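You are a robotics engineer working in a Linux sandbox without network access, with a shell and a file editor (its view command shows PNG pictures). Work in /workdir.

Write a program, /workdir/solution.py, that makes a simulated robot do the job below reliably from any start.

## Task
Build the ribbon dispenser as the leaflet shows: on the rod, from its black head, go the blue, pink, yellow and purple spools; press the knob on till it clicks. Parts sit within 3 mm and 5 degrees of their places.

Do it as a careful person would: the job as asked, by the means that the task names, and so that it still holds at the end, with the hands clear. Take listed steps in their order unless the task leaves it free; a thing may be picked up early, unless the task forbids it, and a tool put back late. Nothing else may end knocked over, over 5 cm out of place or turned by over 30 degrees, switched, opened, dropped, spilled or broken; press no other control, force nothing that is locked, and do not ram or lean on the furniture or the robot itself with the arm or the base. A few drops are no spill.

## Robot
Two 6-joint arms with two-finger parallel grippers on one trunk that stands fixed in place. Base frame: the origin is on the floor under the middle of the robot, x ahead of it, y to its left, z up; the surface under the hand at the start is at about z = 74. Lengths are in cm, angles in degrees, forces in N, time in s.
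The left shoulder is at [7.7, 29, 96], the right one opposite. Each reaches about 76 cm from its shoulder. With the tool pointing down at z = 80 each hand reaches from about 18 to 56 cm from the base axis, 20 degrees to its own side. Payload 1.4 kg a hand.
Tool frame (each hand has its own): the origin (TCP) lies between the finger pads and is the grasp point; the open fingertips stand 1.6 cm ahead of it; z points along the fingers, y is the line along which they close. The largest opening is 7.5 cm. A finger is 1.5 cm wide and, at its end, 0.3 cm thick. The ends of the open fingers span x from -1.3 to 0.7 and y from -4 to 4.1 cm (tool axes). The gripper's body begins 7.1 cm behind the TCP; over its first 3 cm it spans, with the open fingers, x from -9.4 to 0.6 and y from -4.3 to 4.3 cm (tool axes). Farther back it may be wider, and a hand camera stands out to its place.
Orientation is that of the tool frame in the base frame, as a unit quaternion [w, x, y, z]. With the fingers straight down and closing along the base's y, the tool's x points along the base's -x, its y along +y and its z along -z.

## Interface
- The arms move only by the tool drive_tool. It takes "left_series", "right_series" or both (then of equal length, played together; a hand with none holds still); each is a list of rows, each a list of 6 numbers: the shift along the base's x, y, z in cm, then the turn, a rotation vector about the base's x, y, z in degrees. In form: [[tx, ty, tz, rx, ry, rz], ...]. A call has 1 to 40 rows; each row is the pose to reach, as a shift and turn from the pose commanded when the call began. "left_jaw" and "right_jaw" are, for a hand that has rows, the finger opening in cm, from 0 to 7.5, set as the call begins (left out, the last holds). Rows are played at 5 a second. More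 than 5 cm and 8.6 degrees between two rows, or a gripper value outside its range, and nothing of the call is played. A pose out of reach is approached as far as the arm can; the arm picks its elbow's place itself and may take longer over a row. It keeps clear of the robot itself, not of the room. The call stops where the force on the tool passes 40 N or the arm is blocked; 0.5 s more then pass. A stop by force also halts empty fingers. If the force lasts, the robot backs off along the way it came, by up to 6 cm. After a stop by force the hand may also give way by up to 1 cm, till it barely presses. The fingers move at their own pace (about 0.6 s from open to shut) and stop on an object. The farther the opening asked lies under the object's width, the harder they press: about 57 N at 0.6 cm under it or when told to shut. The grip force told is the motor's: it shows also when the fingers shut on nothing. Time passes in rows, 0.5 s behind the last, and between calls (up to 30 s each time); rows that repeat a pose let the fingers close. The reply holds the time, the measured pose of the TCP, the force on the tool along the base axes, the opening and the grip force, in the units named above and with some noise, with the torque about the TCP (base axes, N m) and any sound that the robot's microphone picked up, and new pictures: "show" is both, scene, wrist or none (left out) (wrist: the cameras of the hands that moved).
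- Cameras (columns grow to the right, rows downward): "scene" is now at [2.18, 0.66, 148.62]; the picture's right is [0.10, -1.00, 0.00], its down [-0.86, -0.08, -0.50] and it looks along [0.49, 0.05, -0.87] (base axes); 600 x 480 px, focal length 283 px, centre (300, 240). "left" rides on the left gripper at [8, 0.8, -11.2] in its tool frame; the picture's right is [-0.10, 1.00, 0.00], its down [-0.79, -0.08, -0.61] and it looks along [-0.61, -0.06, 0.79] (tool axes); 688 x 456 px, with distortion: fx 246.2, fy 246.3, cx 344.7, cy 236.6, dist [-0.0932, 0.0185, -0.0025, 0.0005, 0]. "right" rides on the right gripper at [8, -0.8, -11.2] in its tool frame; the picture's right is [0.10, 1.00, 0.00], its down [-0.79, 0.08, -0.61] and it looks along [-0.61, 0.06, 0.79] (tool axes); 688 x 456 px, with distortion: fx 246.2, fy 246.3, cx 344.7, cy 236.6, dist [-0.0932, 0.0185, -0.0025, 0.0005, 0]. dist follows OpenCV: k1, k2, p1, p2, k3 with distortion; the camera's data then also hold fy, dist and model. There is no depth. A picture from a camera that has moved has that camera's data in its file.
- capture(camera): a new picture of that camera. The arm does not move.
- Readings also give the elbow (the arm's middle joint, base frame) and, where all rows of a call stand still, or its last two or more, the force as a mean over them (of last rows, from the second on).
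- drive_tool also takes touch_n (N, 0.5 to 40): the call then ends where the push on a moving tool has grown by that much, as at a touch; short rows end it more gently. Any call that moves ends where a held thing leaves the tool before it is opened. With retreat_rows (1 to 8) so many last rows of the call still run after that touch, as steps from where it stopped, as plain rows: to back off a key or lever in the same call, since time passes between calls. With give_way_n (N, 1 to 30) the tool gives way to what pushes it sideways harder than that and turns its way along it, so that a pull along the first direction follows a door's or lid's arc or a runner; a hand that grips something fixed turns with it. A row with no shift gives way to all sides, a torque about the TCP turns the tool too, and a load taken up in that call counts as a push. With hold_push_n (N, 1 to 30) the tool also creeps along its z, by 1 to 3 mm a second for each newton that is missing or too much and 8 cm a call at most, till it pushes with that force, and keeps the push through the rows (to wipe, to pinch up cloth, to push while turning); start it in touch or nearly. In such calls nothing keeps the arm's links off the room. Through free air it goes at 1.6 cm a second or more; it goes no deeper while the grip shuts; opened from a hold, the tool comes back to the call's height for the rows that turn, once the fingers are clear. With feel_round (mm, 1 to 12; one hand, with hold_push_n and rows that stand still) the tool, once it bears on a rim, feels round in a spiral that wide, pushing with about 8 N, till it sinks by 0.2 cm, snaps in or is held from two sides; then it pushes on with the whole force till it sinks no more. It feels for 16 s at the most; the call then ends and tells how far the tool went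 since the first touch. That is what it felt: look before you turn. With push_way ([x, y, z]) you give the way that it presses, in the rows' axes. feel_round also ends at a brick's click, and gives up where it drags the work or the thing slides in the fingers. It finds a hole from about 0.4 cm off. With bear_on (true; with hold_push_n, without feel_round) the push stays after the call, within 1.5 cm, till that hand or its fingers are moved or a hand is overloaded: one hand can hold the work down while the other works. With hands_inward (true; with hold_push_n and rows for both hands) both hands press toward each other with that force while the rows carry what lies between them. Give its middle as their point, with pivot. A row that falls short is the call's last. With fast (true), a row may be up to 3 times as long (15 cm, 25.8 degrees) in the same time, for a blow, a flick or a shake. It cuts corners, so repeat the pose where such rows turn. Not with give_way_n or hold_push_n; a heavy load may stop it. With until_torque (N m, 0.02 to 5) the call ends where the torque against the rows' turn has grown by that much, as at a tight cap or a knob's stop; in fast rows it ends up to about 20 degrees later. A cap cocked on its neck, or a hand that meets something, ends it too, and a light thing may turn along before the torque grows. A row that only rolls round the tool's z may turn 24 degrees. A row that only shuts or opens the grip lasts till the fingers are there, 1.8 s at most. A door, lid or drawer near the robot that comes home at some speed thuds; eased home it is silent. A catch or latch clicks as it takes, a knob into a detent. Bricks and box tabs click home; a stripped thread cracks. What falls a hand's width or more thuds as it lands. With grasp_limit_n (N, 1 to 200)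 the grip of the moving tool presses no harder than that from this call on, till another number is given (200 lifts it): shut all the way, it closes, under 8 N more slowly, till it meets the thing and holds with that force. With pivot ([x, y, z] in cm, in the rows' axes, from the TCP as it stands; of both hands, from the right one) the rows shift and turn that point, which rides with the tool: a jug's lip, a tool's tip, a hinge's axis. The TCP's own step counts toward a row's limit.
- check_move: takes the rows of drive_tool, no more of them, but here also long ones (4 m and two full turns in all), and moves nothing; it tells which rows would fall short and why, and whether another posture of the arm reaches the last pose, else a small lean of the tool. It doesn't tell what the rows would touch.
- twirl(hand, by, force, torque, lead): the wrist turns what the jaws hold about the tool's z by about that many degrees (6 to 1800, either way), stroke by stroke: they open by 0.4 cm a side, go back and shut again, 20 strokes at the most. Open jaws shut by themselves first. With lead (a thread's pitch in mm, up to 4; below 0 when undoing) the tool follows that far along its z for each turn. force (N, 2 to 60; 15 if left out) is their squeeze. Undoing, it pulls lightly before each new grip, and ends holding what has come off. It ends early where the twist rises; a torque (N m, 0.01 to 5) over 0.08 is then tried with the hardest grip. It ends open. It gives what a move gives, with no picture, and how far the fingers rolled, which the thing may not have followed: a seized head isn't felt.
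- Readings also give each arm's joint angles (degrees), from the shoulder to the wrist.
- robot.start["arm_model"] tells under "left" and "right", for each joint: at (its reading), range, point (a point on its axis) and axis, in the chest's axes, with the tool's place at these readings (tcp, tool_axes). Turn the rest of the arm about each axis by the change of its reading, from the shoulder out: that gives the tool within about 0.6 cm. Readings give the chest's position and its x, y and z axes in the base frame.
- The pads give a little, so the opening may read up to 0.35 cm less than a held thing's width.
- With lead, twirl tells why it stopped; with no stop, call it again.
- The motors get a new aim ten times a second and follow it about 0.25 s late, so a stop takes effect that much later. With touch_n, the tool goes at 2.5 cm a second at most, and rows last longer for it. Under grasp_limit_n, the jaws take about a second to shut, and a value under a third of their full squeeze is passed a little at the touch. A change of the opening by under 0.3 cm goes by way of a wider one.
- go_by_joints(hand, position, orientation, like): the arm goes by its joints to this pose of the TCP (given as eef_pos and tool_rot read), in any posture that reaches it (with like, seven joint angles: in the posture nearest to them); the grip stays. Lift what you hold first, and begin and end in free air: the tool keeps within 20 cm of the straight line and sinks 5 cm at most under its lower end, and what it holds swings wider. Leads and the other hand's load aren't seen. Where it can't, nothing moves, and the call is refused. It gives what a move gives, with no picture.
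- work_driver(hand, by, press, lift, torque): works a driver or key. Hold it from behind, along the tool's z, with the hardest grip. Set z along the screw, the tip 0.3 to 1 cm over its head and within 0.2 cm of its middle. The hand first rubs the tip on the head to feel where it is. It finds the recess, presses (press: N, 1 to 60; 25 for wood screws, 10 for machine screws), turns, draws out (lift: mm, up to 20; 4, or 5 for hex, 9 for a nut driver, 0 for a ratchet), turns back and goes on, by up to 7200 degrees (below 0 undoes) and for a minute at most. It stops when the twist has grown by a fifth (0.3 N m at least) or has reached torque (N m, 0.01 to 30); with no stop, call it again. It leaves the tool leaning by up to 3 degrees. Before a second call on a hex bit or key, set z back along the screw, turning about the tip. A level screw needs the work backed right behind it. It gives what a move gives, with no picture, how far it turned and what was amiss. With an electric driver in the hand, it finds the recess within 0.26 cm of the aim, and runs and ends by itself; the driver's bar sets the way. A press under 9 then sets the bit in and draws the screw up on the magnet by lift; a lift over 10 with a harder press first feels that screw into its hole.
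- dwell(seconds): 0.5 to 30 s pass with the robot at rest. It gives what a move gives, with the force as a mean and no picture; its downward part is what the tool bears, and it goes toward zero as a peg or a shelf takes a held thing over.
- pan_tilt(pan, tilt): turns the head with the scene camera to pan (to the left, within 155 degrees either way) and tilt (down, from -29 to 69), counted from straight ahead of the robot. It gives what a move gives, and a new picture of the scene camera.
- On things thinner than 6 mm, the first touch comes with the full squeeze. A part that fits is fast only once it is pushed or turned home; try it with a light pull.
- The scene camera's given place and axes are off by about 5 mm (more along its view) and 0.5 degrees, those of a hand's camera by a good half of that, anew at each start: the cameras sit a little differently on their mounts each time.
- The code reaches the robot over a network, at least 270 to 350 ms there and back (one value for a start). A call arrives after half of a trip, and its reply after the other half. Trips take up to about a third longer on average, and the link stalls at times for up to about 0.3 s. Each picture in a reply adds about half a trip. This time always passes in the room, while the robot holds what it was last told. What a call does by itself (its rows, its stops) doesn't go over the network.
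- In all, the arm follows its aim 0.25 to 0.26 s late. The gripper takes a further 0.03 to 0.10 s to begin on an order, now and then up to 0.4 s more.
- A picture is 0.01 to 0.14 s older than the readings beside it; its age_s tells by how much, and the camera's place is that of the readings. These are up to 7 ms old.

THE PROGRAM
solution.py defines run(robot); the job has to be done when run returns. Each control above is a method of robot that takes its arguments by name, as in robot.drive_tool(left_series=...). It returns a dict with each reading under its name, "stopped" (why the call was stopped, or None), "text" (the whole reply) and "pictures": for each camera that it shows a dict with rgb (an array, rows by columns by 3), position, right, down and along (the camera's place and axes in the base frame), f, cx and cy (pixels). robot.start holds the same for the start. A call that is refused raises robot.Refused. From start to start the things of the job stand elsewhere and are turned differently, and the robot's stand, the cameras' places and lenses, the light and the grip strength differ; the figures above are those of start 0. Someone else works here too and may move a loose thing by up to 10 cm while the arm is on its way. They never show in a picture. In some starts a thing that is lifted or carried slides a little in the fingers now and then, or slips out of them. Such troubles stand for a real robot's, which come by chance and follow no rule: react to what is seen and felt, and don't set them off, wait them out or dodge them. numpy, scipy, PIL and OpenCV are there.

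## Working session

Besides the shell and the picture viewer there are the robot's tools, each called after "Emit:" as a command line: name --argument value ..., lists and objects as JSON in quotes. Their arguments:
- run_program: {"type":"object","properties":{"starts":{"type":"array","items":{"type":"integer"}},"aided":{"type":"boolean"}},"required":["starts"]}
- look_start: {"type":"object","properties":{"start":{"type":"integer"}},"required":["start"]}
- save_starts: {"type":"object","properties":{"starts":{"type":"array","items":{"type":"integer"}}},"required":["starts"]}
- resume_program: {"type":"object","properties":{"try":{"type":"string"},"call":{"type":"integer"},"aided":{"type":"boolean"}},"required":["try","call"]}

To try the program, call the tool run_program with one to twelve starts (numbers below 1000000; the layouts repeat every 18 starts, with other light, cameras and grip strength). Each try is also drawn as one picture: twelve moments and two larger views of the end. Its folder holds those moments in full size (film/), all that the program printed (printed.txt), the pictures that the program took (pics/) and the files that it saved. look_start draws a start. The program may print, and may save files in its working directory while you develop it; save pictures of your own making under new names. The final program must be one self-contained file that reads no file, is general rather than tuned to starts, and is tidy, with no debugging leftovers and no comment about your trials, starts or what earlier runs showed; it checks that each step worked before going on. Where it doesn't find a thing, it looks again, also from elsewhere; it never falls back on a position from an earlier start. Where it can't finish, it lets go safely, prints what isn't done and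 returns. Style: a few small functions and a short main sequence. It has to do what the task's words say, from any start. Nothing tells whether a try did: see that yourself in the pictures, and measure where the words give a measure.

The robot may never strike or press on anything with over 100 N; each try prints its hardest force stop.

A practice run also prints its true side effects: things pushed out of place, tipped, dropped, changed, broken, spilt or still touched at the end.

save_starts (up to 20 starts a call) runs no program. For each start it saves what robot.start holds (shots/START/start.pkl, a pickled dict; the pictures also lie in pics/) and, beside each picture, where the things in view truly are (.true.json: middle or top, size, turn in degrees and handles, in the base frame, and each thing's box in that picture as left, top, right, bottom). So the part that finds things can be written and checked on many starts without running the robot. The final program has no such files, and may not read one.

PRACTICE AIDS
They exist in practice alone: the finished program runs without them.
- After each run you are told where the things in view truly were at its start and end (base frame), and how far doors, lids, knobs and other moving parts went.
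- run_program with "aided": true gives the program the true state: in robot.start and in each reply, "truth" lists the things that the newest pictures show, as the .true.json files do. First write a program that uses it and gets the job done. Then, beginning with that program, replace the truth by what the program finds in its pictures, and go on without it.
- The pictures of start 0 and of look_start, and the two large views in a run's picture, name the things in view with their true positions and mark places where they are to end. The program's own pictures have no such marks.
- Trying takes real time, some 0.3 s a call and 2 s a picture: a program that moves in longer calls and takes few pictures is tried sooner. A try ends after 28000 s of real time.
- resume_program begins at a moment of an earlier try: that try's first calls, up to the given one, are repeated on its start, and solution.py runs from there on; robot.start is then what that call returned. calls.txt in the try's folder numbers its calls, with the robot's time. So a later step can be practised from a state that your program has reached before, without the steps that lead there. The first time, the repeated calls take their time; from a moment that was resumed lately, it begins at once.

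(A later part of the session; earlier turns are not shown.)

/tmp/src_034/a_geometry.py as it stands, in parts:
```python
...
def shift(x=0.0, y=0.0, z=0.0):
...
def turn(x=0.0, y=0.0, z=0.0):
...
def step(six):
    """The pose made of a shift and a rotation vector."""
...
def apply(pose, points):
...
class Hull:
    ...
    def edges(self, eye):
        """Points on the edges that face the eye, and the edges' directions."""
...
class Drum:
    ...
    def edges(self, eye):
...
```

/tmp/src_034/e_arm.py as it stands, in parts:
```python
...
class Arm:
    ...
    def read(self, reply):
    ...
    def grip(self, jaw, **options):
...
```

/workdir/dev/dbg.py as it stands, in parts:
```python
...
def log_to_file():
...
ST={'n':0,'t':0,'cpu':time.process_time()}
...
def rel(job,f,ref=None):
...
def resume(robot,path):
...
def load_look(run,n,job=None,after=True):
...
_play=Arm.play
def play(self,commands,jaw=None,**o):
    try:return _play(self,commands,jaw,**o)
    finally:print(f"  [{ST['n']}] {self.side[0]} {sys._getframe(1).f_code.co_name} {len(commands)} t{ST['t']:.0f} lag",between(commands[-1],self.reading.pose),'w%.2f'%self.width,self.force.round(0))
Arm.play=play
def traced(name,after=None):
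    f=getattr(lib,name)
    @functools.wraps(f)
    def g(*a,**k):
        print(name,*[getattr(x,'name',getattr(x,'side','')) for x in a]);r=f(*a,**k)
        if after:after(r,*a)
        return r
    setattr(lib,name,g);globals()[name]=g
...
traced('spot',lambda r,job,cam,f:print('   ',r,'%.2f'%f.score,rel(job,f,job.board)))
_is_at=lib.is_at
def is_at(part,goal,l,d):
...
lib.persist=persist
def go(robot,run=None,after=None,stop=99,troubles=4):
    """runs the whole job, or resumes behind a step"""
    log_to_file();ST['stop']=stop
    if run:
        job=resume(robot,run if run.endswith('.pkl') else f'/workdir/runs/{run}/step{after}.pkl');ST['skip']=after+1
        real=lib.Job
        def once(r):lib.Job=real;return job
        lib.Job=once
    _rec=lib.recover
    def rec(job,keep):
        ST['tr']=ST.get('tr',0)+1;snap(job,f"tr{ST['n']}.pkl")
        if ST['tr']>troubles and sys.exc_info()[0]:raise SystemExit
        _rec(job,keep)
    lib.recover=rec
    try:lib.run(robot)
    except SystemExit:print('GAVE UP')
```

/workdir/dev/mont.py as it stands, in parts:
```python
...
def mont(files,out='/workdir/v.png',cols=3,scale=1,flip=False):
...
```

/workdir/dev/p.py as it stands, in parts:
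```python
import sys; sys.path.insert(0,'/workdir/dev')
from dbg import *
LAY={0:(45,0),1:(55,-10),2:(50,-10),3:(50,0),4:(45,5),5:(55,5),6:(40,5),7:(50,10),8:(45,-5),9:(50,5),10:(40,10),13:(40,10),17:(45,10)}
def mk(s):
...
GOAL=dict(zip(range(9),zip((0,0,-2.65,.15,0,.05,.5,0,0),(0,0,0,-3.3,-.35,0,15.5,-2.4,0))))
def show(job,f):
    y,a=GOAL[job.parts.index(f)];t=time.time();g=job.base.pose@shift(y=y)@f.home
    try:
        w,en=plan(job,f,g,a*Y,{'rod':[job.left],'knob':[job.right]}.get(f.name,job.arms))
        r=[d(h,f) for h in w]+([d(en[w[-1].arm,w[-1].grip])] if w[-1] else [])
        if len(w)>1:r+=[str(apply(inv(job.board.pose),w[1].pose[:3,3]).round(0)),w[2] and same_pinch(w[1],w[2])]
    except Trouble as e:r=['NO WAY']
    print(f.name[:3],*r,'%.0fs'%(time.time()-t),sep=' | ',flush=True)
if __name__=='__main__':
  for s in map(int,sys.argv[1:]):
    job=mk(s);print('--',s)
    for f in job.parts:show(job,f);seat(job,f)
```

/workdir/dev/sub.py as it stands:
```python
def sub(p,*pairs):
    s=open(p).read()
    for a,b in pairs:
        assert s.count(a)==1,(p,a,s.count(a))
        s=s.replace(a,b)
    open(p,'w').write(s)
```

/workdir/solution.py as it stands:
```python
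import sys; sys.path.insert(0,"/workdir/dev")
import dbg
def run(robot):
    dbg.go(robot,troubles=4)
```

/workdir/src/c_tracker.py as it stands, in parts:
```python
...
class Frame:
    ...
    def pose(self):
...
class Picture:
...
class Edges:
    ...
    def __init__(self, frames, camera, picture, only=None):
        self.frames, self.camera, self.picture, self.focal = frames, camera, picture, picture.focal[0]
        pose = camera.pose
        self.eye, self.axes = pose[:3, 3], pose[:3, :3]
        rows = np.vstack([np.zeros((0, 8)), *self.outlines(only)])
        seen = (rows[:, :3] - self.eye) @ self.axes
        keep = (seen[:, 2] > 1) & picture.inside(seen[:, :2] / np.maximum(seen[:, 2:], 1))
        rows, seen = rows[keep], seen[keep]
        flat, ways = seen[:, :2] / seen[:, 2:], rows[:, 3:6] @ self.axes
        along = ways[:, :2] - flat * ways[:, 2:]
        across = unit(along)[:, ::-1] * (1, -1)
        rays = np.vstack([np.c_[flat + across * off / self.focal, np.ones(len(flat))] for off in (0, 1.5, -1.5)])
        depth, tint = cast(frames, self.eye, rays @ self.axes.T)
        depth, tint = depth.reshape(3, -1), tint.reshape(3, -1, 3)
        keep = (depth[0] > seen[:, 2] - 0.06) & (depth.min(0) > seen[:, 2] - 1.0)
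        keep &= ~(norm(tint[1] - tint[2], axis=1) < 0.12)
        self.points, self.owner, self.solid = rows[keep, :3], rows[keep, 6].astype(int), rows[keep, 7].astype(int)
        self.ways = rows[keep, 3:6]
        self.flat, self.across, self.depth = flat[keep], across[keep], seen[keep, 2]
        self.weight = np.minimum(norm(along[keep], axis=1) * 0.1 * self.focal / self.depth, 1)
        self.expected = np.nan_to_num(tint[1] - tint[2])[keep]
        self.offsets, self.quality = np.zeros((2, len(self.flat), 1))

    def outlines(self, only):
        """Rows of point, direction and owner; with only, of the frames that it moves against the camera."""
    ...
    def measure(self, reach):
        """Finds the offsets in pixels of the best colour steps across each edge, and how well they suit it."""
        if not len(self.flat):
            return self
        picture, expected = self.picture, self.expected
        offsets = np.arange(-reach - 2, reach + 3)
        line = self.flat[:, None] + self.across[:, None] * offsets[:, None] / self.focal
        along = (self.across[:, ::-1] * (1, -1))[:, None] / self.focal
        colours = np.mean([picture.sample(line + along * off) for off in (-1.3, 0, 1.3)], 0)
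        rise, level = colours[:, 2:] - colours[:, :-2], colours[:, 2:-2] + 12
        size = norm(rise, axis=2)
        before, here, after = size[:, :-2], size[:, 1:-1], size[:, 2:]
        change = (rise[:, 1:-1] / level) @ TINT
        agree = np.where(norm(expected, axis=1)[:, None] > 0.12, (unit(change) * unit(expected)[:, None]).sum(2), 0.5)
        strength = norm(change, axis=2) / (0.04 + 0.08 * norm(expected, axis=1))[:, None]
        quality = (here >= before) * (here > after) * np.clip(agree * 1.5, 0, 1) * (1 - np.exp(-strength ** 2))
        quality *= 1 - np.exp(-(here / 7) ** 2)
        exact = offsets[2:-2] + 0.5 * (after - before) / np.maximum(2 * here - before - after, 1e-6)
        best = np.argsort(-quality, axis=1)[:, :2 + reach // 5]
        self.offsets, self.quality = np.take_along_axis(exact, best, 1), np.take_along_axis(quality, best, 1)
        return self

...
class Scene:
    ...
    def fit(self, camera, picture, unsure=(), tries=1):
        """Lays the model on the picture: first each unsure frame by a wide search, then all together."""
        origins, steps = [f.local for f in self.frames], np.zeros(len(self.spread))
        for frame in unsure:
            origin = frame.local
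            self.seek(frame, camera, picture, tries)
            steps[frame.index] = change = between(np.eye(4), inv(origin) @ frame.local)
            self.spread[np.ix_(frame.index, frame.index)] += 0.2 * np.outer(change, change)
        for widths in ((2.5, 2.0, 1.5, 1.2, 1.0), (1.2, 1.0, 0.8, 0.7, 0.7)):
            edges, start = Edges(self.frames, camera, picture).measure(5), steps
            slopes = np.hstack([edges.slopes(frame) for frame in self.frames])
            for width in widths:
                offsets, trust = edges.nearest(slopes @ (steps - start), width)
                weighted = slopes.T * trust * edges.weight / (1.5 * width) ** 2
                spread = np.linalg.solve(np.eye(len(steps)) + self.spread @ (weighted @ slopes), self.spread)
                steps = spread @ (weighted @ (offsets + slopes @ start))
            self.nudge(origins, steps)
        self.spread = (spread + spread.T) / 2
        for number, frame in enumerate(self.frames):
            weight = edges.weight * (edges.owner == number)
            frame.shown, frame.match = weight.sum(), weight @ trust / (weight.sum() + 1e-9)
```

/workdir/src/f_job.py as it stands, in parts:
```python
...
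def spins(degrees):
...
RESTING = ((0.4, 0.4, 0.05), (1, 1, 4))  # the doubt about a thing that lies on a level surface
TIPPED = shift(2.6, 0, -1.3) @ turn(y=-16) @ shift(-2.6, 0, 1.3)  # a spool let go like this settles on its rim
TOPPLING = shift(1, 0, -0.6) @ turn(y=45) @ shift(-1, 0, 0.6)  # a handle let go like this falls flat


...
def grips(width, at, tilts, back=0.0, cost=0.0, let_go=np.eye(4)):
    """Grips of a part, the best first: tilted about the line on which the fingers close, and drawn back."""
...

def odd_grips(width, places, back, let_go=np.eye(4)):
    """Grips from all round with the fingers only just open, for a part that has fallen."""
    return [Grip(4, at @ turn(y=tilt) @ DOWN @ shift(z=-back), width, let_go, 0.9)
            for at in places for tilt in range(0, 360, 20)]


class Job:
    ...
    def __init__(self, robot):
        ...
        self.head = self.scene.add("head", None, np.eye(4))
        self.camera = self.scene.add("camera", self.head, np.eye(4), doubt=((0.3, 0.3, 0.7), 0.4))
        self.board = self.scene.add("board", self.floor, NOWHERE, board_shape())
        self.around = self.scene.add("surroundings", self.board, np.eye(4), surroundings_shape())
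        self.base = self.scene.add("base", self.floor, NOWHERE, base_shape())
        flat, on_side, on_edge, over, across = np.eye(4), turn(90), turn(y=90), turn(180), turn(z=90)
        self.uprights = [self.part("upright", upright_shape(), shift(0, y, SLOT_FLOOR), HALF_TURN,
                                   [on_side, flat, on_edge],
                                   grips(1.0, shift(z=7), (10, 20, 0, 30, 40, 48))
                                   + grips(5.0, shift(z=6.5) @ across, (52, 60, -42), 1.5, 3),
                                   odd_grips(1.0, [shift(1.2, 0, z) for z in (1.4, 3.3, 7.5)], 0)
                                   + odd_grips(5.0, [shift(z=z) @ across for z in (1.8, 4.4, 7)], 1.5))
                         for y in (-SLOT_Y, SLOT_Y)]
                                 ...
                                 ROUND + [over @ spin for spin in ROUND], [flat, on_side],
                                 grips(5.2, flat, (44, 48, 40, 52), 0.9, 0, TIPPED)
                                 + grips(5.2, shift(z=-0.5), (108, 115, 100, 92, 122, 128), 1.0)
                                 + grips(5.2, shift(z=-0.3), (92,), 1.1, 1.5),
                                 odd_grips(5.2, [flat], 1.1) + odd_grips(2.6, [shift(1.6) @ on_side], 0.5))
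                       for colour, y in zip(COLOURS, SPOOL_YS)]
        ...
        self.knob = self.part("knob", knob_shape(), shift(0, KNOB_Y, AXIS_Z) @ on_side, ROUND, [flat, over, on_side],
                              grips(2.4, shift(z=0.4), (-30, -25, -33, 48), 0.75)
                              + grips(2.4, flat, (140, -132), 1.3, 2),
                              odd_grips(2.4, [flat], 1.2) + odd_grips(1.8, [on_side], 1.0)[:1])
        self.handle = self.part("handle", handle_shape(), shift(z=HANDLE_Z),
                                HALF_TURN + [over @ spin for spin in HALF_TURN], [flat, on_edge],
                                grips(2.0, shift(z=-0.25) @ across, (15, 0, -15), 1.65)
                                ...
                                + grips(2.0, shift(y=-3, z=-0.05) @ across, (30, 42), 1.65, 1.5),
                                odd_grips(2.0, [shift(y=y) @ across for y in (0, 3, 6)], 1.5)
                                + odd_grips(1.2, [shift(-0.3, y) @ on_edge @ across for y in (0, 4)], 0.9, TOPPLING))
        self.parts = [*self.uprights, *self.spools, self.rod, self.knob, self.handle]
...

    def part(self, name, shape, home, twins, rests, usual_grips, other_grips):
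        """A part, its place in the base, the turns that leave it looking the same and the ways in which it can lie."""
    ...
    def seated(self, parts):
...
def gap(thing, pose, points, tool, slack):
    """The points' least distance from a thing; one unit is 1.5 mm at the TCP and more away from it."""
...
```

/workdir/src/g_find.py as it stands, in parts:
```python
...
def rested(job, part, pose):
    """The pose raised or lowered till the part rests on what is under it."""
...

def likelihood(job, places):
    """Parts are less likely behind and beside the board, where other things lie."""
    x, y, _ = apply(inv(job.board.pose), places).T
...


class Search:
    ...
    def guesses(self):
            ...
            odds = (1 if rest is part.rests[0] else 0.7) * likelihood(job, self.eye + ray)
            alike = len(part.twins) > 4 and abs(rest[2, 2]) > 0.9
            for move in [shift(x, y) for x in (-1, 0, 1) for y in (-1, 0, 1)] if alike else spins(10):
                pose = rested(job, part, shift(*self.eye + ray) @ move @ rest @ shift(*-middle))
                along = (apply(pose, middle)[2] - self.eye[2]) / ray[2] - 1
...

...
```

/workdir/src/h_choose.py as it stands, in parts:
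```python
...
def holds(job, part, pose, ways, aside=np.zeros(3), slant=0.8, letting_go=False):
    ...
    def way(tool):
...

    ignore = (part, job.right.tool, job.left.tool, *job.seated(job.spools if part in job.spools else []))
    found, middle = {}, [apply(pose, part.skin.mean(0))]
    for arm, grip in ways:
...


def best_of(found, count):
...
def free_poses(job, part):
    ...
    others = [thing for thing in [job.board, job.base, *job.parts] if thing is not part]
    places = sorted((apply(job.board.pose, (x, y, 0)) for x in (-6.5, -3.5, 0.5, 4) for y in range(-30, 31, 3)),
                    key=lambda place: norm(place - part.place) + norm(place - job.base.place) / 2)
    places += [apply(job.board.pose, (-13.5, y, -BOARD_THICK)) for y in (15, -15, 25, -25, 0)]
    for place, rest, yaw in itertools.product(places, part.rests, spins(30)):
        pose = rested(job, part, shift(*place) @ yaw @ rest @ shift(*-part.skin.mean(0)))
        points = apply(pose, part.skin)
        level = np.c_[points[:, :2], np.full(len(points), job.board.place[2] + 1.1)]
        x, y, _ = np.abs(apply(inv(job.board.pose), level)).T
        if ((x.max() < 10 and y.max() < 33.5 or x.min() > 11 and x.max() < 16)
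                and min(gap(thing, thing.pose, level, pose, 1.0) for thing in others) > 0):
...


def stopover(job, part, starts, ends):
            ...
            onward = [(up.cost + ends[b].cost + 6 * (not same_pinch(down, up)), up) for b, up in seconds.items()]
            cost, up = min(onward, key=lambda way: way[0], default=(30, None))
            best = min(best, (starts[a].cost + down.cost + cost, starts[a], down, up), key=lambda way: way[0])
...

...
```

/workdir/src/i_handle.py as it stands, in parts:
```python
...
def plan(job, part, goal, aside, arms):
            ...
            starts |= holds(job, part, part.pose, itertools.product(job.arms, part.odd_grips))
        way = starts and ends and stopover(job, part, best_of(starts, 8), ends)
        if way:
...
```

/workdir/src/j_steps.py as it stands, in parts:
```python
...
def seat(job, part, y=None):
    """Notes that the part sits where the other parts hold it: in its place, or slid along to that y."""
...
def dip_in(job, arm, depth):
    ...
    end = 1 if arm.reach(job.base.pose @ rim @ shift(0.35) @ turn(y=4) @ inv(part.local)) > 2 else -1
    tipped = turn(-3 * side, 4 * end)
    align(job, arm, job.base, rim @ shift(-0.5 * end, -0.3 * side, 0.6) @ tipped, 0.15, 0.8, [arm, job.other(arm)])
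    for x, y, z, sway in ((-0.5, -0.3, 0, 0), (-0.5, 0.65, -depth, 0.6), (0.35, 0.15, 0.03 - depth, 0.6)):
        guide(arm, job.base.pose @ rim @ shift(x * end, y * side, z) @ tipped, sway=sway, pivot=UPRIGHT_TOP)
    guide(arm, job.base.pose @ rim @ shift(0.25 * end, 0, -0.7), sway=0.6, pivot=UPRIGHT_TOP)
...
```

```bash
cd /workdir && python3 - <<'E'
import sys; sys.path.insert(0,'dev')
from sub import sub
sub('src/f_job.py',
("odd_grips(1.0, [shift(1.2, 0, z) for z in (1.4, 3.3, 7.5)], 0)","odd_grips(1.0, [shift(z=z) for z in (1.6, 3, 5.9, 7.3)], 1.3)"),
("odd_grips(2.6, [shift(1.6) @ on_side], 0.5))","odd_grips(2.6, [on_side], 2.0)[:1])"),
("odd_grips(1.2, [shift(-0.3, y) @ on_edge @ across for y in (0, 4)], 0.9, TOPPLING))","odd_grips(1.2, [shift(y=y) @ on_edge @ across for y in (0, 4, -4)], 1.2, TOPPLING))"),
("for y in (0, 3, 6)], 1.5)","for y in (0, 3, -3, 6, -6)], 1.5)"))
E
cat > dev/t1.py <<'E'
import sys; sys.path.insert(0,'/workdir/dev')
from p import *
if sys.argv[1]=='a':
  job=resume(None,'runs/034_start3/tr18.pkl');f=job.parts[0];job.scene.put(f,job.board,job.board.pose@step([4.75,19.68,2.08,1.12,54.81,1.41]),(.1,1));show(job,f)
rng=np.random.default_rng(int(sys.argv[2]))
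for it in range(14):
    s=rng.choice(list(LAY));job=mk(s);k=rng.choice([0,1,1,6,6,7,7,8,8,3]);f=job.parts[k]
    for g in job.parts[:k]:seat(job,g)
    while 1:
        r=rng.integers(len(f.rests));u=rng.random();pl=f.place*u+job.base.place*(1-u)+rng.normal(size=3)*(3,3,0);yaw=rng.uniform(0,360)
        if k<2 and r==1:continue
        p=rested(job,f,shift(*pl)@turn(z=yaw)@f.rests[r]@shift(*-f.skin.mean(0)))
        if apply(p,f.skin)[:,2].min()<74.7:break
    job.scene.put(f,job.board,p,(.1,1));print(s,'rest',r,apply(inv(job.board.pose),pl)[:2].round(),round(yaw),end=' ');show(job,f)
E
python3 dev/t1.py a 1 > /tmp/t1.txt & timeout 550 python3 dev/t1.py b 2; wait; cat /tmp/t1.txt
```

```text
10 rest 2 [ 4. 11.] 331 upr | l40 w1.0 c4.0 z[ .2 -.1 -1. ] | l40 w1.0 c4.0 z[ .2 . -1. ] | None | [-6. 12.  4.] | None | 10s
17 rest 2 [ 1. 12.] 182 upr | l66 w1.0 c4.0 z[ .5 . -.9] | l66 w1.0 c6.0 z[ .7 .4 -.5] | l0 w1.0 c.3 z[-.2 -.1 -1. ] | l w1.0 c.0 z[ .2 . -1. ] | [ -0. -13.   8.] | True | 16s
10 rest 2 [-0. 12.] 38 upr | l21 w1.0 c4.0 z[ .4 .3 -.9] | l21 w1.0 c4.0 z[-. -.5 -.9] | None | [-14. -21.   3.] | None | 11s
4 rest 0 [-2. -5.] 310 kno | r3 w2.4 c1.5 z[ .7 . -.7] | r w2.4 c2.5 z[-.  .7 -.7] | 2s
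5 rest 2 [-2. 11.] 225 upr | l47 w1.0 c4.0 z[ .5 .5 -.6] | l47 w1.0 c4.0 z[-. -.6 -.8] | l1 w1.0 c.3 z[-. -.3 -.9] | l w1.0 c.6 z[ .3 . -.9] | [-14.  16.   6.] | False | 18s
13 rest 2 [-5. -9.] 77 kno | l24 w1.8 c4.1 z[-. -.1 -1. ] | l24 w1.8 c4.1 z[ .1 -. -1. ] | None | [ 0. 27.  2.] | None | 261s
7 rest 0 [-0. 27.] 110 rod | l3 w2.38 c1.3 z[ .6 .2 -.7] | l w2.38 c2.5 z[-. -.7 -.7] | 1s
10 rest 0 [-2. -9.] 279 kno | r3 w2.4 c1.5 z[ .7 .3 -.7] | r w2.4 c3.8 z[ .6 .7 -.5] | 3s
1 rest 0 [-5.  8.] 137 han | r4 w2.0 c2.3 z[ .5 .5 -.7] | r w2.0 c1.5 z[ .  .7 -.7] | 1s
8 rest 2 [ 3. 12.] 27 upr | l39 w1.0 c4.0 z[ .4 .2 -.9] | l39 w1.0 c4.0 z[ .5 . -.9] | None | [-6. 12.  4.] | None | 11s
13 rest 2 [-2.  7.] 247 upr | l78 w1.0 c4.0 z[ .2 .5 -.9] | l78 w1.0 c4.0 z[ .8 .4 -.5] | l0 w1.0 c.0 z[ .2 .1 -1. ] | l w1.0 c.0 z[ .2 . -1. ] | [-0. 11.  8.] | True | 8s
0 rest 2 [ 3. 12.] 358 upr | l21 w1.0 c4.0 z[ .5 -. -.9] | l21 w1.0 c4.0 z[ .5 . -.9] | None | [-8. 12.  4.] | None | 9s
4 rest 2 [14.  7.] 95 upr | NO WAY | 2s
3 rest 1 [-9.  3.] 54 han | l133 w1.2 c4.1 z[ . -. -1.] | l133 w1.2 c5.5 z[ .7 -. -.7] | None | [-7.  4.  3.] | None | 26s
upr | l76 w1.0 c4.8 z[ .7 . -.7] | l76 w1.0 c4.0 z[-. -.2 -1. ] | None | [-13.  13.   3.] | None | 6s
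6 rest 2 [-5. -6.] 145 kno | l11 w2.4 c2.7 z[-.1 .3 -1. ] | l11 w2.4 c5.9 z[ . -.2 -1. ] | r2 w2.4 c6.1 z[ .4 .7 -.5] | r w2.4 c1.4 z[-.  .8 -.5] | [-7. -9.  2.] | False | 101s
4 rest 1 [ -2. -13.] 349 pin | r4 w5.2 c.6 z[ .2 .3 -.9] | r w5.2 c1.6 z[ .2 .3 -.9] | 6s
17 rest 0 [-1. 14.] 246 rod | l28 w.8 c4.1 z[ .5 -.2 -.8] | l28 w.8 c4.1 z[-. -.6 -.8] | l2 w2.38 c1.2 z[ . -.1 -1. ] | l w2.38 c1.3 z[-. . -1.] | [-13.  -3.   2.] | False | 21s
6 rest 1 [-9.  1.] 232 han | r97 w1.2 c4.1 z[-. . -1.] | r97 w1.2 c5.5 z[ .4 .6 -.7] | None | [  0. -21.   3.] | None | 34s
13 rest 2 [ 9. 22.] 93 upr | l66 w1.0 c18.4 z[ . -.5 -.9] | l66 w1.0 c4.1 z[ .4 .7 -.5] | l2 w1.0 c.5 z[-. -. -1.] | l w1.0 c.5 z[ . . -1.] | [-7.  8.  8.] | True | 19s
13 rest 1 [-17.  12.] 176 han | NO WAY | 2s
7 rest 0 [-7. -4.] 188 kno | NO WAY | 10s
10 rest 2 [-3. -6.] 6 kno | l19 w2.4 c6.9 z[ .3 -.1 -1. ] | l19 w2.4 c4.0 z[ .2 .1 -1. ] | None | [ 0. 30.  2.] | None | 132s
4 rest 2 [ 4. 13.] 10 upr | l21 w1.0 c4.0 z[ .5 .1 -.9] | l21 w1.0 c4.0 z[ .5 . -.9] | None | [-8. 12.  4.] | None | 10s
1 rest 0 [-8. 11.] 202 rod | r56 w.8 c4.3 z[-.  .1 -1. ] | r56 w.8 c4.1 z[-. -.1 -1. ] | l3 w2.38 c1.3 z[-. -.7 -.7] | l w2.38 c1.8 z[ .1 -.7 -.7] | [-14. -15.   2.] | False | 22s
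1 rest 0 [-2. 17.] 12 rod | l3 w2.38 c1.3 z[ .1 -.7 -.7] | l w2.38 c1.8 z[ .1 -.7 -.7] | 2s
17 rest 2 [ 5. 10.] 348 upr | l21 w1.0 c4.0 z[ .5 -.1 -.9] | l21 w1.0 c4.0 z[ .5 . -.9] | None | [-8. 12.  4.] | None | 10s
2 rest 2 [-1. 10.] 353 upr | l38 w1.0 c4.0 z[ .8 -.1 -.6] | l38 w1.0 c4.0 z[ .8 . -.6] | None | [-3. 12.  3.] | None | 9s
5 rest 2 [ 4. 12.] 7 upr | l38 w1.0 c4.0 z[ .8 .1 -.6] | l38 w1.0 c4.0 z[ .7 -.4 -.6] | None | [ 1. 32.  3.] | None | 8s
```

```bash
cd /workdir && python3 - <<'E'
import sys; sys.path.insert(0,'dev')
from sub import sub
sub('src/f_job.py',
("(10, 20, 0, 30, 40, 48))\n","(10, 20, 0, 30, 40, 48))\n                                   + grips(1.0, shift(z=6.8), (56, 64), 1.2, 2.5)\n"),
("(-30, -25, -33, 48), 0.75)\n","(-30, -25, -33, 48), 0.75)\n                              + grips(2.4, shift(z=0.4), (-40, -45), 0.9, 1.5)\n"))
sub('src/h_choose.py',
('''    for place, rest, yaw in itertools.product(places, part.rests, spins(30)):
        pose = rested(job, part, shift(*place) @ yaw @ rest @ shift(*-part.skin.mean(0)))
''','''    ways = [yaw @ rest for rest in part.rests for yaw in spins(360 if stands_round(part, rest) else 30)]
    for place, way in itertools.product(places, ways):
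        pose = rested(job, part, shift(*place) @ way @ shift(*-part.skin.mean(0)))
'''))
sub('src/g_find.py',
('''            alike = len(part.twins) > 4 and abs(rest[2, 2]) > 0.9
            for move in [shift(x, y) for x in (-1, 0, 1) for y in (-1, 0, 1)] if alike else spins(10):
''','''            for move in [shift(x, y) for x in (-1, 0, 1) for y in (-1, 0, 1)] if stands_round(part, rest) else spins(10):
'''),
('''def likelihood''','''def stands_round(part, rest):
    """Whether the part, lying like this, looks the same from all sides."""
    return len(part.twins) > 4 and abs(rest[2, 2]) > 0.9


def likelihood'''))
sub('dev/t1.py',("if apply(p,f.skin)[:,2].min()<74.7:break","if (k<2 and r==0 or apply(p,f.skin)[:,2].min()<74.7) and min(gap(g,g.pose,apply(p,f.skin),p,0) for g in job.parts if g is not f)>0:break"),("[0,1,1,6,6,7,7,8,8,3]","[0,1,7]"))
E
python3 dev/t1.py a 3 > /tmp/t1.txt & timeout 550 python3 dev/t1.py b 4 | cut -c1-140; wait; cut -c1-140 /tmp/t1.txt
```

```text
9 rest 2 [ -4. -15.] 289 kno | r4 w2.4 c2.3 z[ .7 .2 -.6] | r w2.4 c2.0 z[-.  .8 -.6] | 1s
6 rest 0 [ 4. 20.] 155 upr | NO WAY | 18s
1 rest 0 [-5. -7.] 166 kno | r0 w2.4 c1.7 z[-.1 .5 -.9] | r w2.4 c1.1 z[-.  .9 -.5] | 3s
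6 rest 0 [ 4. 23.] 39 upr | NO WAY | 16s
17 rest 0 [3. 0.] 190 upr | l122 w5.0 c7.0 z[ .1 -.5 -.9] | l122 w5.0 c4.0 z[ .4 -.7 -.5] | l0 w1.0 c.0 z[ .2 .1 -1. ] | l w1.0 c.1 z[ .2 . 
8 rest 1 [-5. -8.] 175 kno | l7 w2.4 c3.3 z[ .4 -.6 -.7] | l7 w2.4 c3.3 z[ .3 -.7 -.7] | None | [ 4. 13.  2.] | None | 40s
6 rest 0 [ 4. 16.] 323 upr | l85 w5.0 c6.0 z[ .5 .6 -.6] | l85 w5.0 c4.6 z[-. -.6 -.8] | l0 w1.0 c.0 z[ .2 . -1. ] | l w1.0 c.0 z[ .2 . -1. 
9 rest 0 [ 0. 22.] 141 upr | NO WAY | 16s
6 rest 0 [ 6. 13.] 282 upr | r10 w5.0 c4.0 z[ .7 .2 -.7] | r10 w5.0 c3.5 z[ .6 -.3 -.7] | r0 w1.0 c.0 z[ .1 .2 -1. ] | r w1.0 c.0 z[ .2 . -1
0 rest 0 [-1.  9.] 290 upr | l8 w5.0 c5.7 z[ .6 .2 -.8] | l w5.0 c3.0 z[-. -.8 -.6] | 1s
3 rest 2 [-6. 10.] 191 kno | l5 w2.4 c2.6 z[ .1 -.7 -.7] | l5 w2.4 c2.6 z[ .6 .4 -.7] | r4 w2.4 c2.3 z[ .7 .4 -.6] | r w2.4 c2.0 z[-.  .8 -.
17 rest 0 [1. 5.] 61 upr | NO WAY | 17s
3 rest 0 [ 1. 11.] 343 upr | r103 w5.0 c4.3 z[ .2 .7 -.6] | r103 w5.0 c4.0 z[ .  .6 -.8] | r1 w1.0 c.3 z[ .3 . -.9] | r w1.0 c.3 z[ .3 . -.9
7 rest 0 [8. 1.] 74 upr | NO WAY | 17s
upr | l78 w1.0 c4.8 z[ .7 . -.7] | l78 w1.0 c4.0 z[ .  .2 -1. ] | l6 w1.0 c2.5 z[-. -.6 -.8] | l w1.0 c2.5 z[ .8 -. -.6] | [-14.  27.   3.] 
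10 rest 0 [ 2. 12.] 172 upr | l10 w5.0 c7.6 z[-.1 -.7 -.7] | l w5.0 c4.6 z[-. -.7 -.7] | 0s
3 rest 0 [13. 13.] 155 upr | NO WAY | 1s
8 rest 0 [ 5. 21.] 105 upr | NO WAY | 17s
9 rest 0 [ -4. -11.] 211 kno | r0 w2.4 c1.7 z[ .4 -.3 -.9] | r w2.4 c.9 z[-.  .9 -.5] | 3s
3 rest 0 [ 3. 21.] 142 upr | NO WAY | 17s
13 rest 0 [-4. 11.] 269 upr | r9 w5.0 c4.7 z[ .5 -. -.9] | r w5.0 c4.9 z[ .  .9 -.5] | 0s
2 rest 0 [-11. -12.] 347 kno | r0 w2.4 c1.3 z[-.5 .1 -.9] | r w2.4 c.9 z[-.  .9 -.5] | 3s
7 rest 1 [-9. -8.] 19 kno | r7 w2.4 c3.3 z[ .7 .2 -.7] | r7 w2.4 c3.3 z[ .4 .6 -.7] | None | [  0. -16.   2.] | None | 40s
6 rest 0 [0. 9.] 107 upr | NO WAY | 15s
1 rest 0 [6. 9.] 137 upr | NO WAY | 16s
3 rest 1 [-12.  -2.] 303 kno | l7 w2.4 c3.3 z[ .7 -.1 -.7] | l7 w2.4 c3.3 z[ .7 .2 -.7] | None | [-0. 12.  2.] | None | 43s
10 rest 0 [-4. -6.] 94 kno | r3 w2.4 c2.3 z[ .6 -.4 -.7] | r w2.4 c3.8 z[ .6 .7 -.5] | 3s
10 rest 0 [4. 3.] 360 upr | NO WAY | 18s
0 rest 0 [2. 9.] 347 upr | r10 w5.0 c3.8 z[ .2 .7 -.7] | r w5.0 c3.7 z[ .  .7 -.7] | 0s
```

```bash
cd /workdir && python3 - <<'E'
import sys; sys.path.insert(0,'dev')
from sub import sub
sub('src/f_job.py',
('''TIPPED = shift(2.6, 0, -1.3) @ turn(y=-16) @ shift(-2.6, 0, 1.3)  # a spool let go like this settles on its rim
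TOPPLING = shift(1, 0, -0.6) @ turn(y=45) @ shift(-1, 0, 0.6)  # a handle let go like this falls flat
''',''),
('''def odd_grips''','''def tipped(x, z, degrees):
    """A part tipped over one of its edges, from where it settles by itself when it is let go."""
    return shift(x, 0, z) @ turn(y=degrees) @ shift(-x, 0, -z)


def odd_grips'''),
("0.9, 0, TIPPED)","0.9, 0, tipped(2.6, -1.3, -16))"),
("for y in (0, 4, -4)], 1.2, TOPPLING))","for y in (0, 4, -4)], 1.2,\n                                            tipped(1, -0.6, 45)))"),
("grips(2.4, flat, (140, -132), 1.3, 2)","grips(2.4, flat, (-132, -136), 1.2, 2, tipped(-1.2, 0.9, -17))"))
sub('src/j_steps.py',("    tipped = turn(-3","    leaning = turn(-3"),("0.6) @ tipped,","0.6) @ leaning,"),("z) @ tipped,","z) @ leaning,"))
sub('src/h_choose.py',("(-6.5, -3.5, 0.5, 4)","(-6.5, -3.5, 0.5, 2.5, 4)"),("(-13.5, y,","(-14, y,"),("x.max() < 16)","x.max() < 17)"))
sub('src/i_handle.py',("best_of(starts, 8)","best_of(starts, 500 // len(part.twins) + 3)"))
sub('dev/t1.py',("if k<2 and r==1:continue","if (k<2 and r!=0) or (k==7 and r==0):continue"),("range(14)","range(10)"))
E
python3 dev/t1.py b 3 > /tmp/t1.txt & timeout 550 python3 dev/t1.py b 4 | sed 's/z\[[^]]*\]//g'; wait; sed 's/z\[[^]]*\]//g' /tmp/t1.txt
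```

```text
9 rest 2 [ -4. -15.] 289 kno | r4 w2.4 c2.3  | r w2.4 c2.0  | 1s
6 rest 0 [ 4. 20.] 155 upr | l96 w5.0 c5.2  | l96 w5.0 c4.9  | None | [-1. 30.  2.] | None | 13s
1 rest 1 [-7. -9.] 291 kno | r6 w2.4 c3.6  | r6 w2.4 c2.1  | r4 w2.4 c2.3  | r w2.4 c2.2  | [ -7. -12.   2.] | True | 16s
6 rest 1 [ -9. -12.] 193 kno | r6 w2.4 c3.6  | r6 w2.4 c2.0  | r4 w2.4 c2.3  | r w2.4 c2.0  | [ -6. -12.   2.] | True | 17s
1 rest 2 [-2. -7.] 270 kno | r4 w2.4 c2.3  | r w2.4 c2.2  | 2s
17 rest 0 [ 3. 19.] 333 upr | l122 w5.0 c7.0  | l122 w5.0 c4.0  | l0 w1.0 c.0  | l w1.0 c.0  | [-0. 31.  8.] | False | 24s
17 rest 0 [2. 5.] 273 upr | l10 w5.0 c4.6  | l w5.0 c4.1  | 0s
5 rest 0 [6. 2.] 44 upr | l113 w5.0 c4.9  | l113 w5.0 c6.9  | None | [-14.   1.   1.] | None | 7s
5 rest 1 [ -5. -12.] 264 kno | r6 w2.4 c3.6  | r6 w2.4 c2.2  | r4 w2.4 c2.4  | r w2.4 c2.1  | [ -4. -15.   2.] | True | 12s
1 rest 2 [-6. -8.] 169 kno | r13 w2.4 c4.7  | r13 w2.4 c4.1  | r4 w2.4 c2.3  | r w2.4 c2.2  | [ -6. -12.   2.] | True | 27s
10 rest 0 [ 2. 12.] 172 upr | l10 w5.0 c7.6  | l w5.0 c4.6  | 1s
3 rest 0 [13. 13.] 155 upr | NO WAY | 1s
8 rest 0 [ 5. 21.] 105 upr | l96 w5.0 c4.4  | l96 w5.0 c4.9  | None | [-1. 30.  2.] | None | 9s
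9 rest 1 [-4. -9.] 267 kno | r6 w2.4 c3.6  | r6 w2.4 c2.2  | r4 w2.4 c2.3  | r w2.4 c2.0  | [ -7. -12.   2.] | True | 16s
3 rest 1 [-11.   6.] 154 kno | r6 w2.4 c2.5  | r6 w2.4 c2.2  | r4 w2.4 c2.3  | r w2.4 c2.0  | [ -6. -12.   2.] | True | 19s
2 rest 2 [-12. -11.] 19 kno | r12 w2.4 c6.0  | r12 w2.4 c4.0  | r4 w2.4 c2.3  | r w2.4 c2.0  | [ -4. -12.   2.] | True | 21s
6 rest 0 [0. 9.] 107 upr | l96 w5.0 c4.2  | l96 w5.0 c4.9  | None | [-1. 30.  2.] | None | 9s
1 rest 0 [6. 9.] 137 upr | r113 w5.0 c5.3  | r113 w5.0 c6.9  | None | [-14.  -1.   1.] | None | 7s
3 rest 1 [-12.  -2.] 303 kno | r6 w2.4 c3.6  | r6 w2.4 c2.1  | r4 w2.4 c2.3  | r w2.4 c2.0  | [ -7. -15.   2.] | True | 11s
10 rest 1 [-3.  1.] 185 kno | r6 w2.4 c3.6  | r6 w2.4 c2.1  | r4 w2.4 c2.3  | r w2.4 c2.0  | [ -6. -12.   2.] | True | 22s
```

```bash
cd /workdir && python3 - <<'E'
import sys; sys.path.insert(0,'dev')
from sub import sub
sub('dev/p.py',("def show(job,f):\n","def show(job,f,depth=0):\n    w=[1]\n"),("sep=' | ',flush=True)\n","sep=' | ',flush=True)\n    if not w[-1] and depth<2:\n        job.scene.put(f,job.board,w[1].pose@inv(w[1].grip.tool)@inv(w[1].grip.let_go),(.1,1));print('     ->',f.pose[:3,2].round(1),end=' ');show(job,f,depth+1)\n"))
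sub('dev/t1.py',("[0,1,7]","[0,1,0,1,8]"),("(k==7 and r==0)","(k==8 and r==0)"))
E
python3 dev/t1.py b 5 > /tmp/t1.txt & timeout 550 python3 dev/t1.py b 6 | sed 's/z\[[^]]*\]//g'; wait; sed 's/z\[[^]]*\]//g' /tmp/t1.txt
```

```text
5 rest 0 [-2.  3.] 211 upr | l10 w5.0 c4.0  | l w5.0 c4.7  | 0s
7 rest 0 [ 4. 12.] 349 upr | l85 w5.0 c7.6  | l85 w5.0 c4.6  | l0 w1.0 c.0  | l w1.0 c.1  | [ 2. 31.  3.] | False | 22s
2 rest 0 [ 6. 12.] 213 upr | l10 w5.0 c3.7  | l10 w5.0 c3.5  | r1 w1.0 c.3  | r w1.0 c.4  | [-15.  14.   7.] | False | 18s
5 rest 0 [-2.  9.] 192 upr | l9 w5.0 c4.3  | l w5.0 c3.4  | 0s
6 rest 1 [-5.  5.] 21 han | l133 w1.2 c4.3  | l133 w1.2 c5.5  | None | [ -2. -14.   3.] | None | 106s
     -> [ 0.9 -0.5 -0. ] han | r133 w1.2 c4.1  | r133 w1.2 c5.5  | None | [ -4. -12.   3.] | None | 103s
     -> [ 0.  1. -0.] han | r150 w1.2 c4.5  | r150 w1.2 c5.6  | None | [ -3. -17.   3.] | None | 149s
7 rest 0 [ 1. 12.] 144 upr | l116 w5.0 c6.5  | l116 w5.0 c4.0  | l8 w5.0 c3.0  | l w5.0 c3.0  | [-1. 31.  5.] | True | 25s
1 rest 0 [5. 8.] 250 upr | r103 w5.0 c5.2  | r103 w5.0 c4.4  | r3 w1.0 c.8  | r w1.0 c1.0  | [  0. -22.   6.] | False | 25s
8 rest 0 [1. 2.] 314 upr | r103 w5.0 c4.7  | r103 w5.0 c4.3  | r0 w1.0 c.0  | r w1.0 c.0  | [  0. -11.   6.] | False | 28s
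5 rest 0 [ 2. 10.] 323 upr | l85 w5.0 c4.8  | l85 w5.0 c4.7  | l1 w1.0 c.3  | l w1.0 c.6  | [ 2. 31.  3.] | False | 27s
Still running in the background as job /tmp/bash_jobs.1000/4159e00eed28 (pid 6761).
```

```bash
cd /workdir && kill -- -$(cat /tmp/bash_jobs.1000/4159e00eed28/pid); sed 's/z\[[^]]*\]//g' /tmp/t1.txt | grep -v han; python3 - <<'E'
import sys; sys.path.insert(0,'dev')
from sub import sub
sub('src/f_job.py',("[flat, on_edge],","[flat],"))
sub('src/i_handle.py',("500 // len(part.twins) + 3","160 // len(part.twins) + 5"))
sub('src/h_choose.py',("default=(30, None)","default=(18, None)"),
('''    ignore = (part, job.right.tool, job.left.tool, *job.seated(job.spools if part in job.spools else []))
''','''    in_cradle = part in job.spools and norm((inv(job.base.pose) @ pose)[::2, 3] - (0, CRADLE_Z)) < 0.6
    ignore = (part, job.right.tool, job.left.tool, *job.seated(job.spools if in_cradle else []))
'''))
s=open('dev/dbg.py').read()
s=s.replace('''def play(self,commands,jaw=None,**o):
    try:''','''def play(self,commands,jaw=None,**o):
    drops=ST.get('drops',{})
    if self.held and sys._getframe(2).f_code.co_name=='travel':
        k=self.job.parts.index(self.held)
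        if drops.get(k) and (u:=drops[k].pop(0)):
            n=max(2,min(int(u*len(commands)) if u<1 else u,len(commands)-5));part=self.held;print('DROP',part.name,n,'of',len(commands))
            _play(self,commands[:n]);part.pinched,p=-9,part.pinched
            _play(self,commands[n:n+4],self.width+2.5);part.pinched=p
            commands,jaw=[shift(z=z)@self.aim for z in (2,4,5,5)],0
            _play(self,commands);commands=commands[-1:]*2
    try:''')
s=s.replace("def go(robot,run=None,after=None,stop=99,troubles=4):","def go(robot,run=None,after=None,stop=99,troubles=8,drops={}):").replace("log_to_file();ST['stop']=stop","log_to_file();ST['stop']=stop;ST['drops']=drops\n    if isinstance(drops,list):\n        r=np.random.default_rng();ST['drops']={}\n        for k in drops:ST['drops'].setdefault(k,[]).append(int(r.integers(7,26)))")
s=s.replace("_is_at=lib.is_at","traced('spot_fallen',lambda r,job,f,v:print('   %.2f'%r,rel(job,f,job.board),sorted([round(float(x[0]),2) for x in f.found])[::-1][:4]))\n_is_at=lib.is_at")
open('dev/dbg.py','w').write(s)
E
cat dev/sm; dev/build
```

```text
#!/bin/bash
for r in "$@"; do echo "== $r"; /workdir/dev/lg $r | grep -nE "^[a-zA-Z_ ]+:|STEP|GAUGE|heard|FOLLOW|stop|reach|GAVE|built${X:+|$X}" | sed -E 's/False(-?[0-9])/R\1/g; s/tTrue/L/g; s/ base-?\.0//' | cut -c1-${W:-130}; done
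1810 lines
```

Emit:
run_program --starts '[22,26]'

```text
start 22: the program ran to its end; ended at 1109 s after 343 calls; force stops 0; side effects: none; picture: runs/035_start22/film.png
truly, at the start (base frame, cm): dispenser upright middle [45.0, 21.5, 80.0], turned -90.0 degrees; dispenser upright middle [45.0, 27.5, 80.0], turned -90.0 degrees; blue ribbon spool middle [46.0, -20.0, 75.9], turned -90.0 degrees; pink ribbon spool middle [37.5, -11.0, 75.9], turned -90.0 degrees; yellow ribbon spool middle [46.0, -11.0, 75.9], turned -90.0 degrees; purple ribbon spool middle [37.5, -20.0, 75.9], turned -90.0 degrees; steel spool rod middle [35.7, 28.2, 76.6], turned 0.0 degrees; dispenser handle middle [35.5, 7.0, 75.2], turned -90.0 degrees; red rod knob middle [35.5, -5.0, 75.5], turned -90.0 degrees; ribbon project board middle [41.5, 5.0, 75.5], turned -90.0 degrees; dispenser base middle [45.0, 5.0, 76.1], turned -90.0 degrees; dispenser leaflet middle [67.1, 4.0, 87.3], turned -93.0 degrees; red napkin middle [36.4, -44.5, 75.7], its own corners [[43.0, -34.7, 74.5], [38.7, -41.4, 74.0], [28.8, -54.0, 74.1], [40.9, -43.3, 77.8]], 28% lying open
truly, at the end (base frame, cm): dispenser upright middle [45.1, 11.1, 80.6], turned -90.0 degrees; dispenser upright middle [45.1, -1.1, 80.6], turned -90.0 degrees; blue ribbon spool middle [45.0, 9.3, 79.7], turned 0.0 degrees; pink ribbon spool middle [45.0, 6.4, 79.7], turned 0.0 degrees; yellow ribbon spool middle [45.0, 3.6, 79.7], turned 0.0 degrees; purple ribbon spool middle [45.0, 0.9, 79.7], turned 0.0 degrees; steel spool rod middle [45.1, 5.4, 79.6], turned 0.0 degrees; dispenser handle middle [45.1, 5.1, 85.0], turned -90.0 degrees; red rod knob middle [45.1, -2.5, 79.6], turned 180.0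 degrees; red napkin middle [36.4, -44.5, 75.7], its own corners [[43.0, -34.7, 74.5], [38.7, -41.4, 74.0], [28.8, -54.0, 74.1], [40.9, -43.3, 77.8]], 28% lying open; folded cream t-shirt middle [57.3, -44.3, 77.1], turned -89.0 degrees; folded cream t-shirt middle [56.7, -43.7, 75.0], turned -91.0 degrees
The dispenser is built.

start 26: the program ran to its end; ended at 1592 s after 522 calls; force stops 0; side effects: none; picture: runs/035_start26/film.png
truly, at the start (base frame, cm): dispenser upright middle [45.0, 11.5, 80.0], turned -90.0 degrees; dispenser upright middle [45.0, 17.5, 80.0], turned -90.0 degrees; blue ribbon spool middle [46.0, -30.0, 75.9], turned -90.0 degrees; pink ribbon spool middle [37.5, -21.0, 75.9], turned -90.0 degrees; yellow ribbon spool middle [46.0, -21.0, 75.9], turned -90.0 degrees; purple ribbon spool middle [37.5, -30.0, 75.9], turned -90.0 degrees; steel spool rod middle [35.7, 18.1, 76.6], turned 0.0 degrees; dispenser handle middle [35.5, -3.0, 75.2], turned -90.0 degrees; red rod knob middle [35.5, -15.0, 75.5], turned -90.0 degrees; ribbon project board middle [41.5, -5.0, 75.5], turned -90.0 degrees; dispenser base middle [45.0, -5.0, 76.1], turned -90.0 degrees; red napkin middle [36.4, -54.5, 75.7], its own corners [[42.9, -44.8, 74.5], [38.7, -51.4, 74.0], [28.7, -64.0, 74.1], [40.9, -53.3, 77.8]], 28% lying open; dispenser leaflet middle [69.9, -10.5, 87.3], turned -87.0 degrees
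truly, at the end (base frame, cm): dispenser upright middle [45.0, 1.1, 80.6], turned -90.0 degrees; dispenser upright middle [45.0, -11.1, 80.6], turned -90.0 degrees; blue ribbon spool middle [45.0, -0.7, 79.7], turned 0.0 degrees; pink ribbon spool middle [45.0, -3.5, 79.7], turned 0.0 degrees; yellow ribbon spool middle [45.0, -6.4, 79.7], turned 0.0 degrees; purple ribbon spool middle [45.0, -9.2, 79.7], turned 0.0 degrees; steel spool rod middle [45.1, -4.7, 79.6], turned 0.0 degrees; dispenser handle middle [45.0, -5.1, 85.0], turned -90.0 degrees; red rod knob middle [45.1, -12.6, 79.6], turned -179.0 degrees; red napkin middle [36.4, -54.5, 75.7], its own corners [[42.9, -44.8, 74.5], [38.7, -51.4, 74.0], [28.7, -64.0, 74.1], [40.9, -53.3, 77.8]], 28% lying open; folded cream t-shirt middle [57.3, -54.3, 77.1], turned -89.0 degrees; folded cream t-shirt middle [56.6, -53.8, 75.0], turned -91.0 degrees
set_rod: the rod is not where it should be
set_rod: the rod is not where it should be
set_rod: the rod is not where it should be
set_rod: the rod is not where it should be
The dispenser is built.
```

```bash
cd /workdir && cp solution.py dev/good_035.py; ls runs/035_start26/pics | grep png | wc -l;  ls runs/035_start26/pics | grep png | sed -n 75,150p | sed 's/.png//;s/eft//;s/ight//' | tr '\n' ' '
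```

```text
223
240_r 242_r 244_r 246_r 250_r 253_r 256_l 258_l 262_l 265_r 267_r 269_l 270_r 272_r 273_l 275_r 276_l 279_r 280_l 283_r 285_r 286_l 288_r 289_l 292_r 293_l 295_r 296_l 303_l 305_r 307_r 309_l 310_r 312_l 313_r 316_r 317_l 319_r 320_l 322_r 323_l 326_r 327_l 329_r 331_r 332_l 334_r 335_l 339_r 340_l 342_r 343_l 349_l 352_r 354_r 356_l 357_r 359_r 360_l 362_r 363_l 366_r 367_l 369_r 372_r 373_l 375_r 376_l 378_r 379_l 381_r 382_l 385_r 386_l 388_r 389_l 
```

```bash
cd /workdir && python3 - <<'E'
import sys; sys.path.insert(0,'dev')
from mont import mont
mont([f'runs/035_start26/pics/{n}.png' for n in '286_left 293_left 296_left 285_right 292_right 295_right'.split()],cols=3,scale=.75,flip=True)
E
```

```text
(no output)
```

View /workdir/v.png

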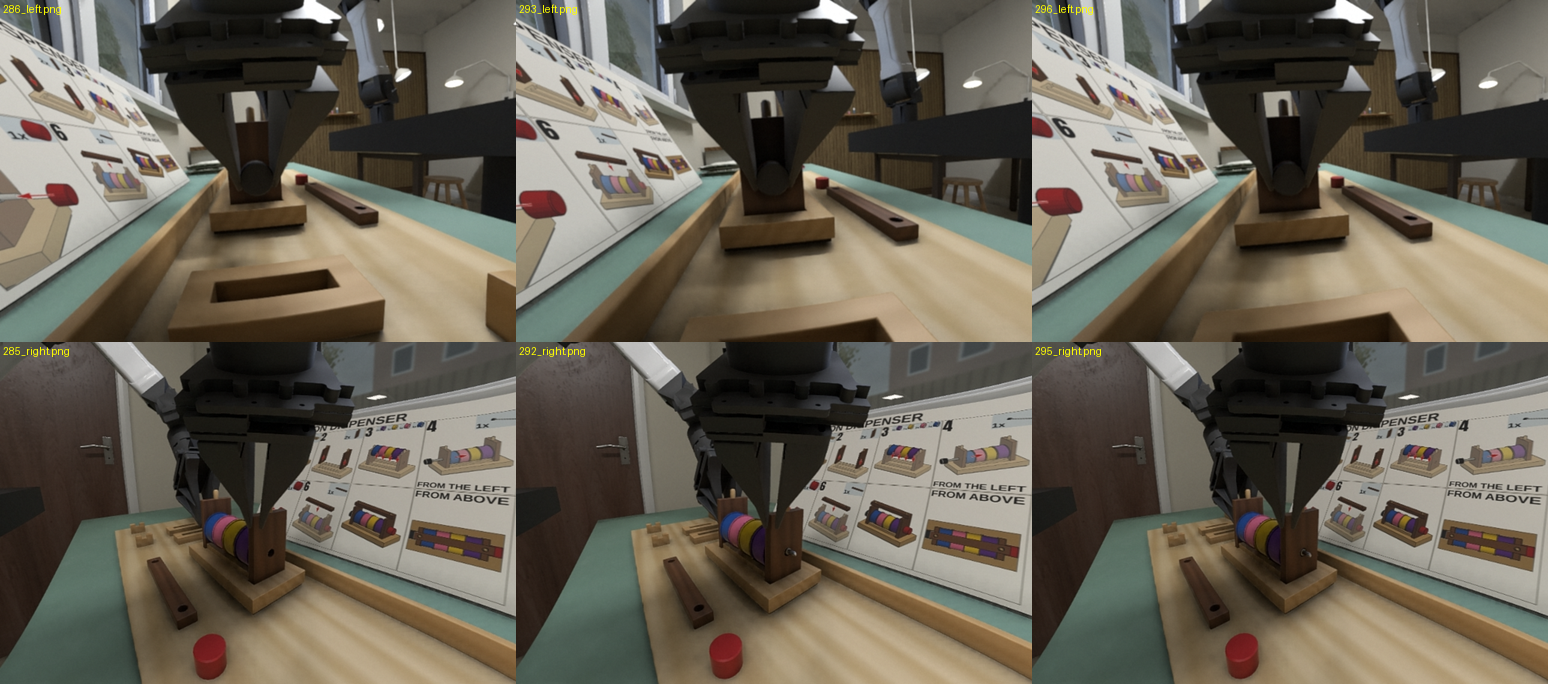

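```bash
cd /workdir && python3 - <<'E'
import sys; sys.path.insert(0,'dev')
from sub import sub
sub('src/c_tracker.py',
("        self.offsets, self.quality = np.zeros((2, len(self.flat), 1))\n","        self.offsets, self.quality = np.zeros((2, len(self.flat), 1))\n        self.lit = np.ones(len(self.flat))  # an edge in deep shadow need not show\n"),
("        size = norm(rise, axis=2)\n","        size = norm(rise, axis=2)\n        self.lit = np.clip(colours[:, reach:reach + 5].max((1, 2)) / 30 - 1.3, 0, 1)\n"),
("""            frame.shown, frame.match = weight.sum(), weight @ trust / (weight.sum() + 1e-9)
""","""            frame.shown = weight @ np.maximum(edges.lit, trust)
            frame.match = weight @ trust / (frame.shown + 1e-9)
"""))
from dbg import *
job=resume(None,'runs/034_start2/step8.pkl')
for n in (361,364,366):
    job,arm,pic,u,t=load_look('034_start2',n,job,after=False);job.scene.fit(arm.camera,Picture(pic),[arm.tool,*u]);print(n,[(f.name,round(f.shown),round(f.match,2)) for f in [job.board,job.base,*u]])
im=cv2.imread('runs/035_start26/pics/296_left.png')[::-1,::-1];print(im[200:270:5,343].max(1))
E
dev/go "troubles=16,drops=[0,1,3,5,6,7,8]"
```

```text
361 [('board', 247, np.float64(0.74)), ('base', 157, np.float64(0.58)), ('base', 157, np.float64(0.58)), ('knob', 32, np.float64(0.25)), ('rod', 31, np.float64(0.65))]
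364 [('board', 248, np.float64(0.74)), ('base', 166, np.float64(0.53)), ('right hand', 0, np.float64(0.0)), ('knob', 31, np.float64(0.18))]
366 [('board', 95, np.float64(0.64)), ('base', 66, np.float64(0.76)), ('rod', 11, np.float64(0.42))]
[10  7  6 26 23 26 23 26 25 27 25 26 25 26]
```

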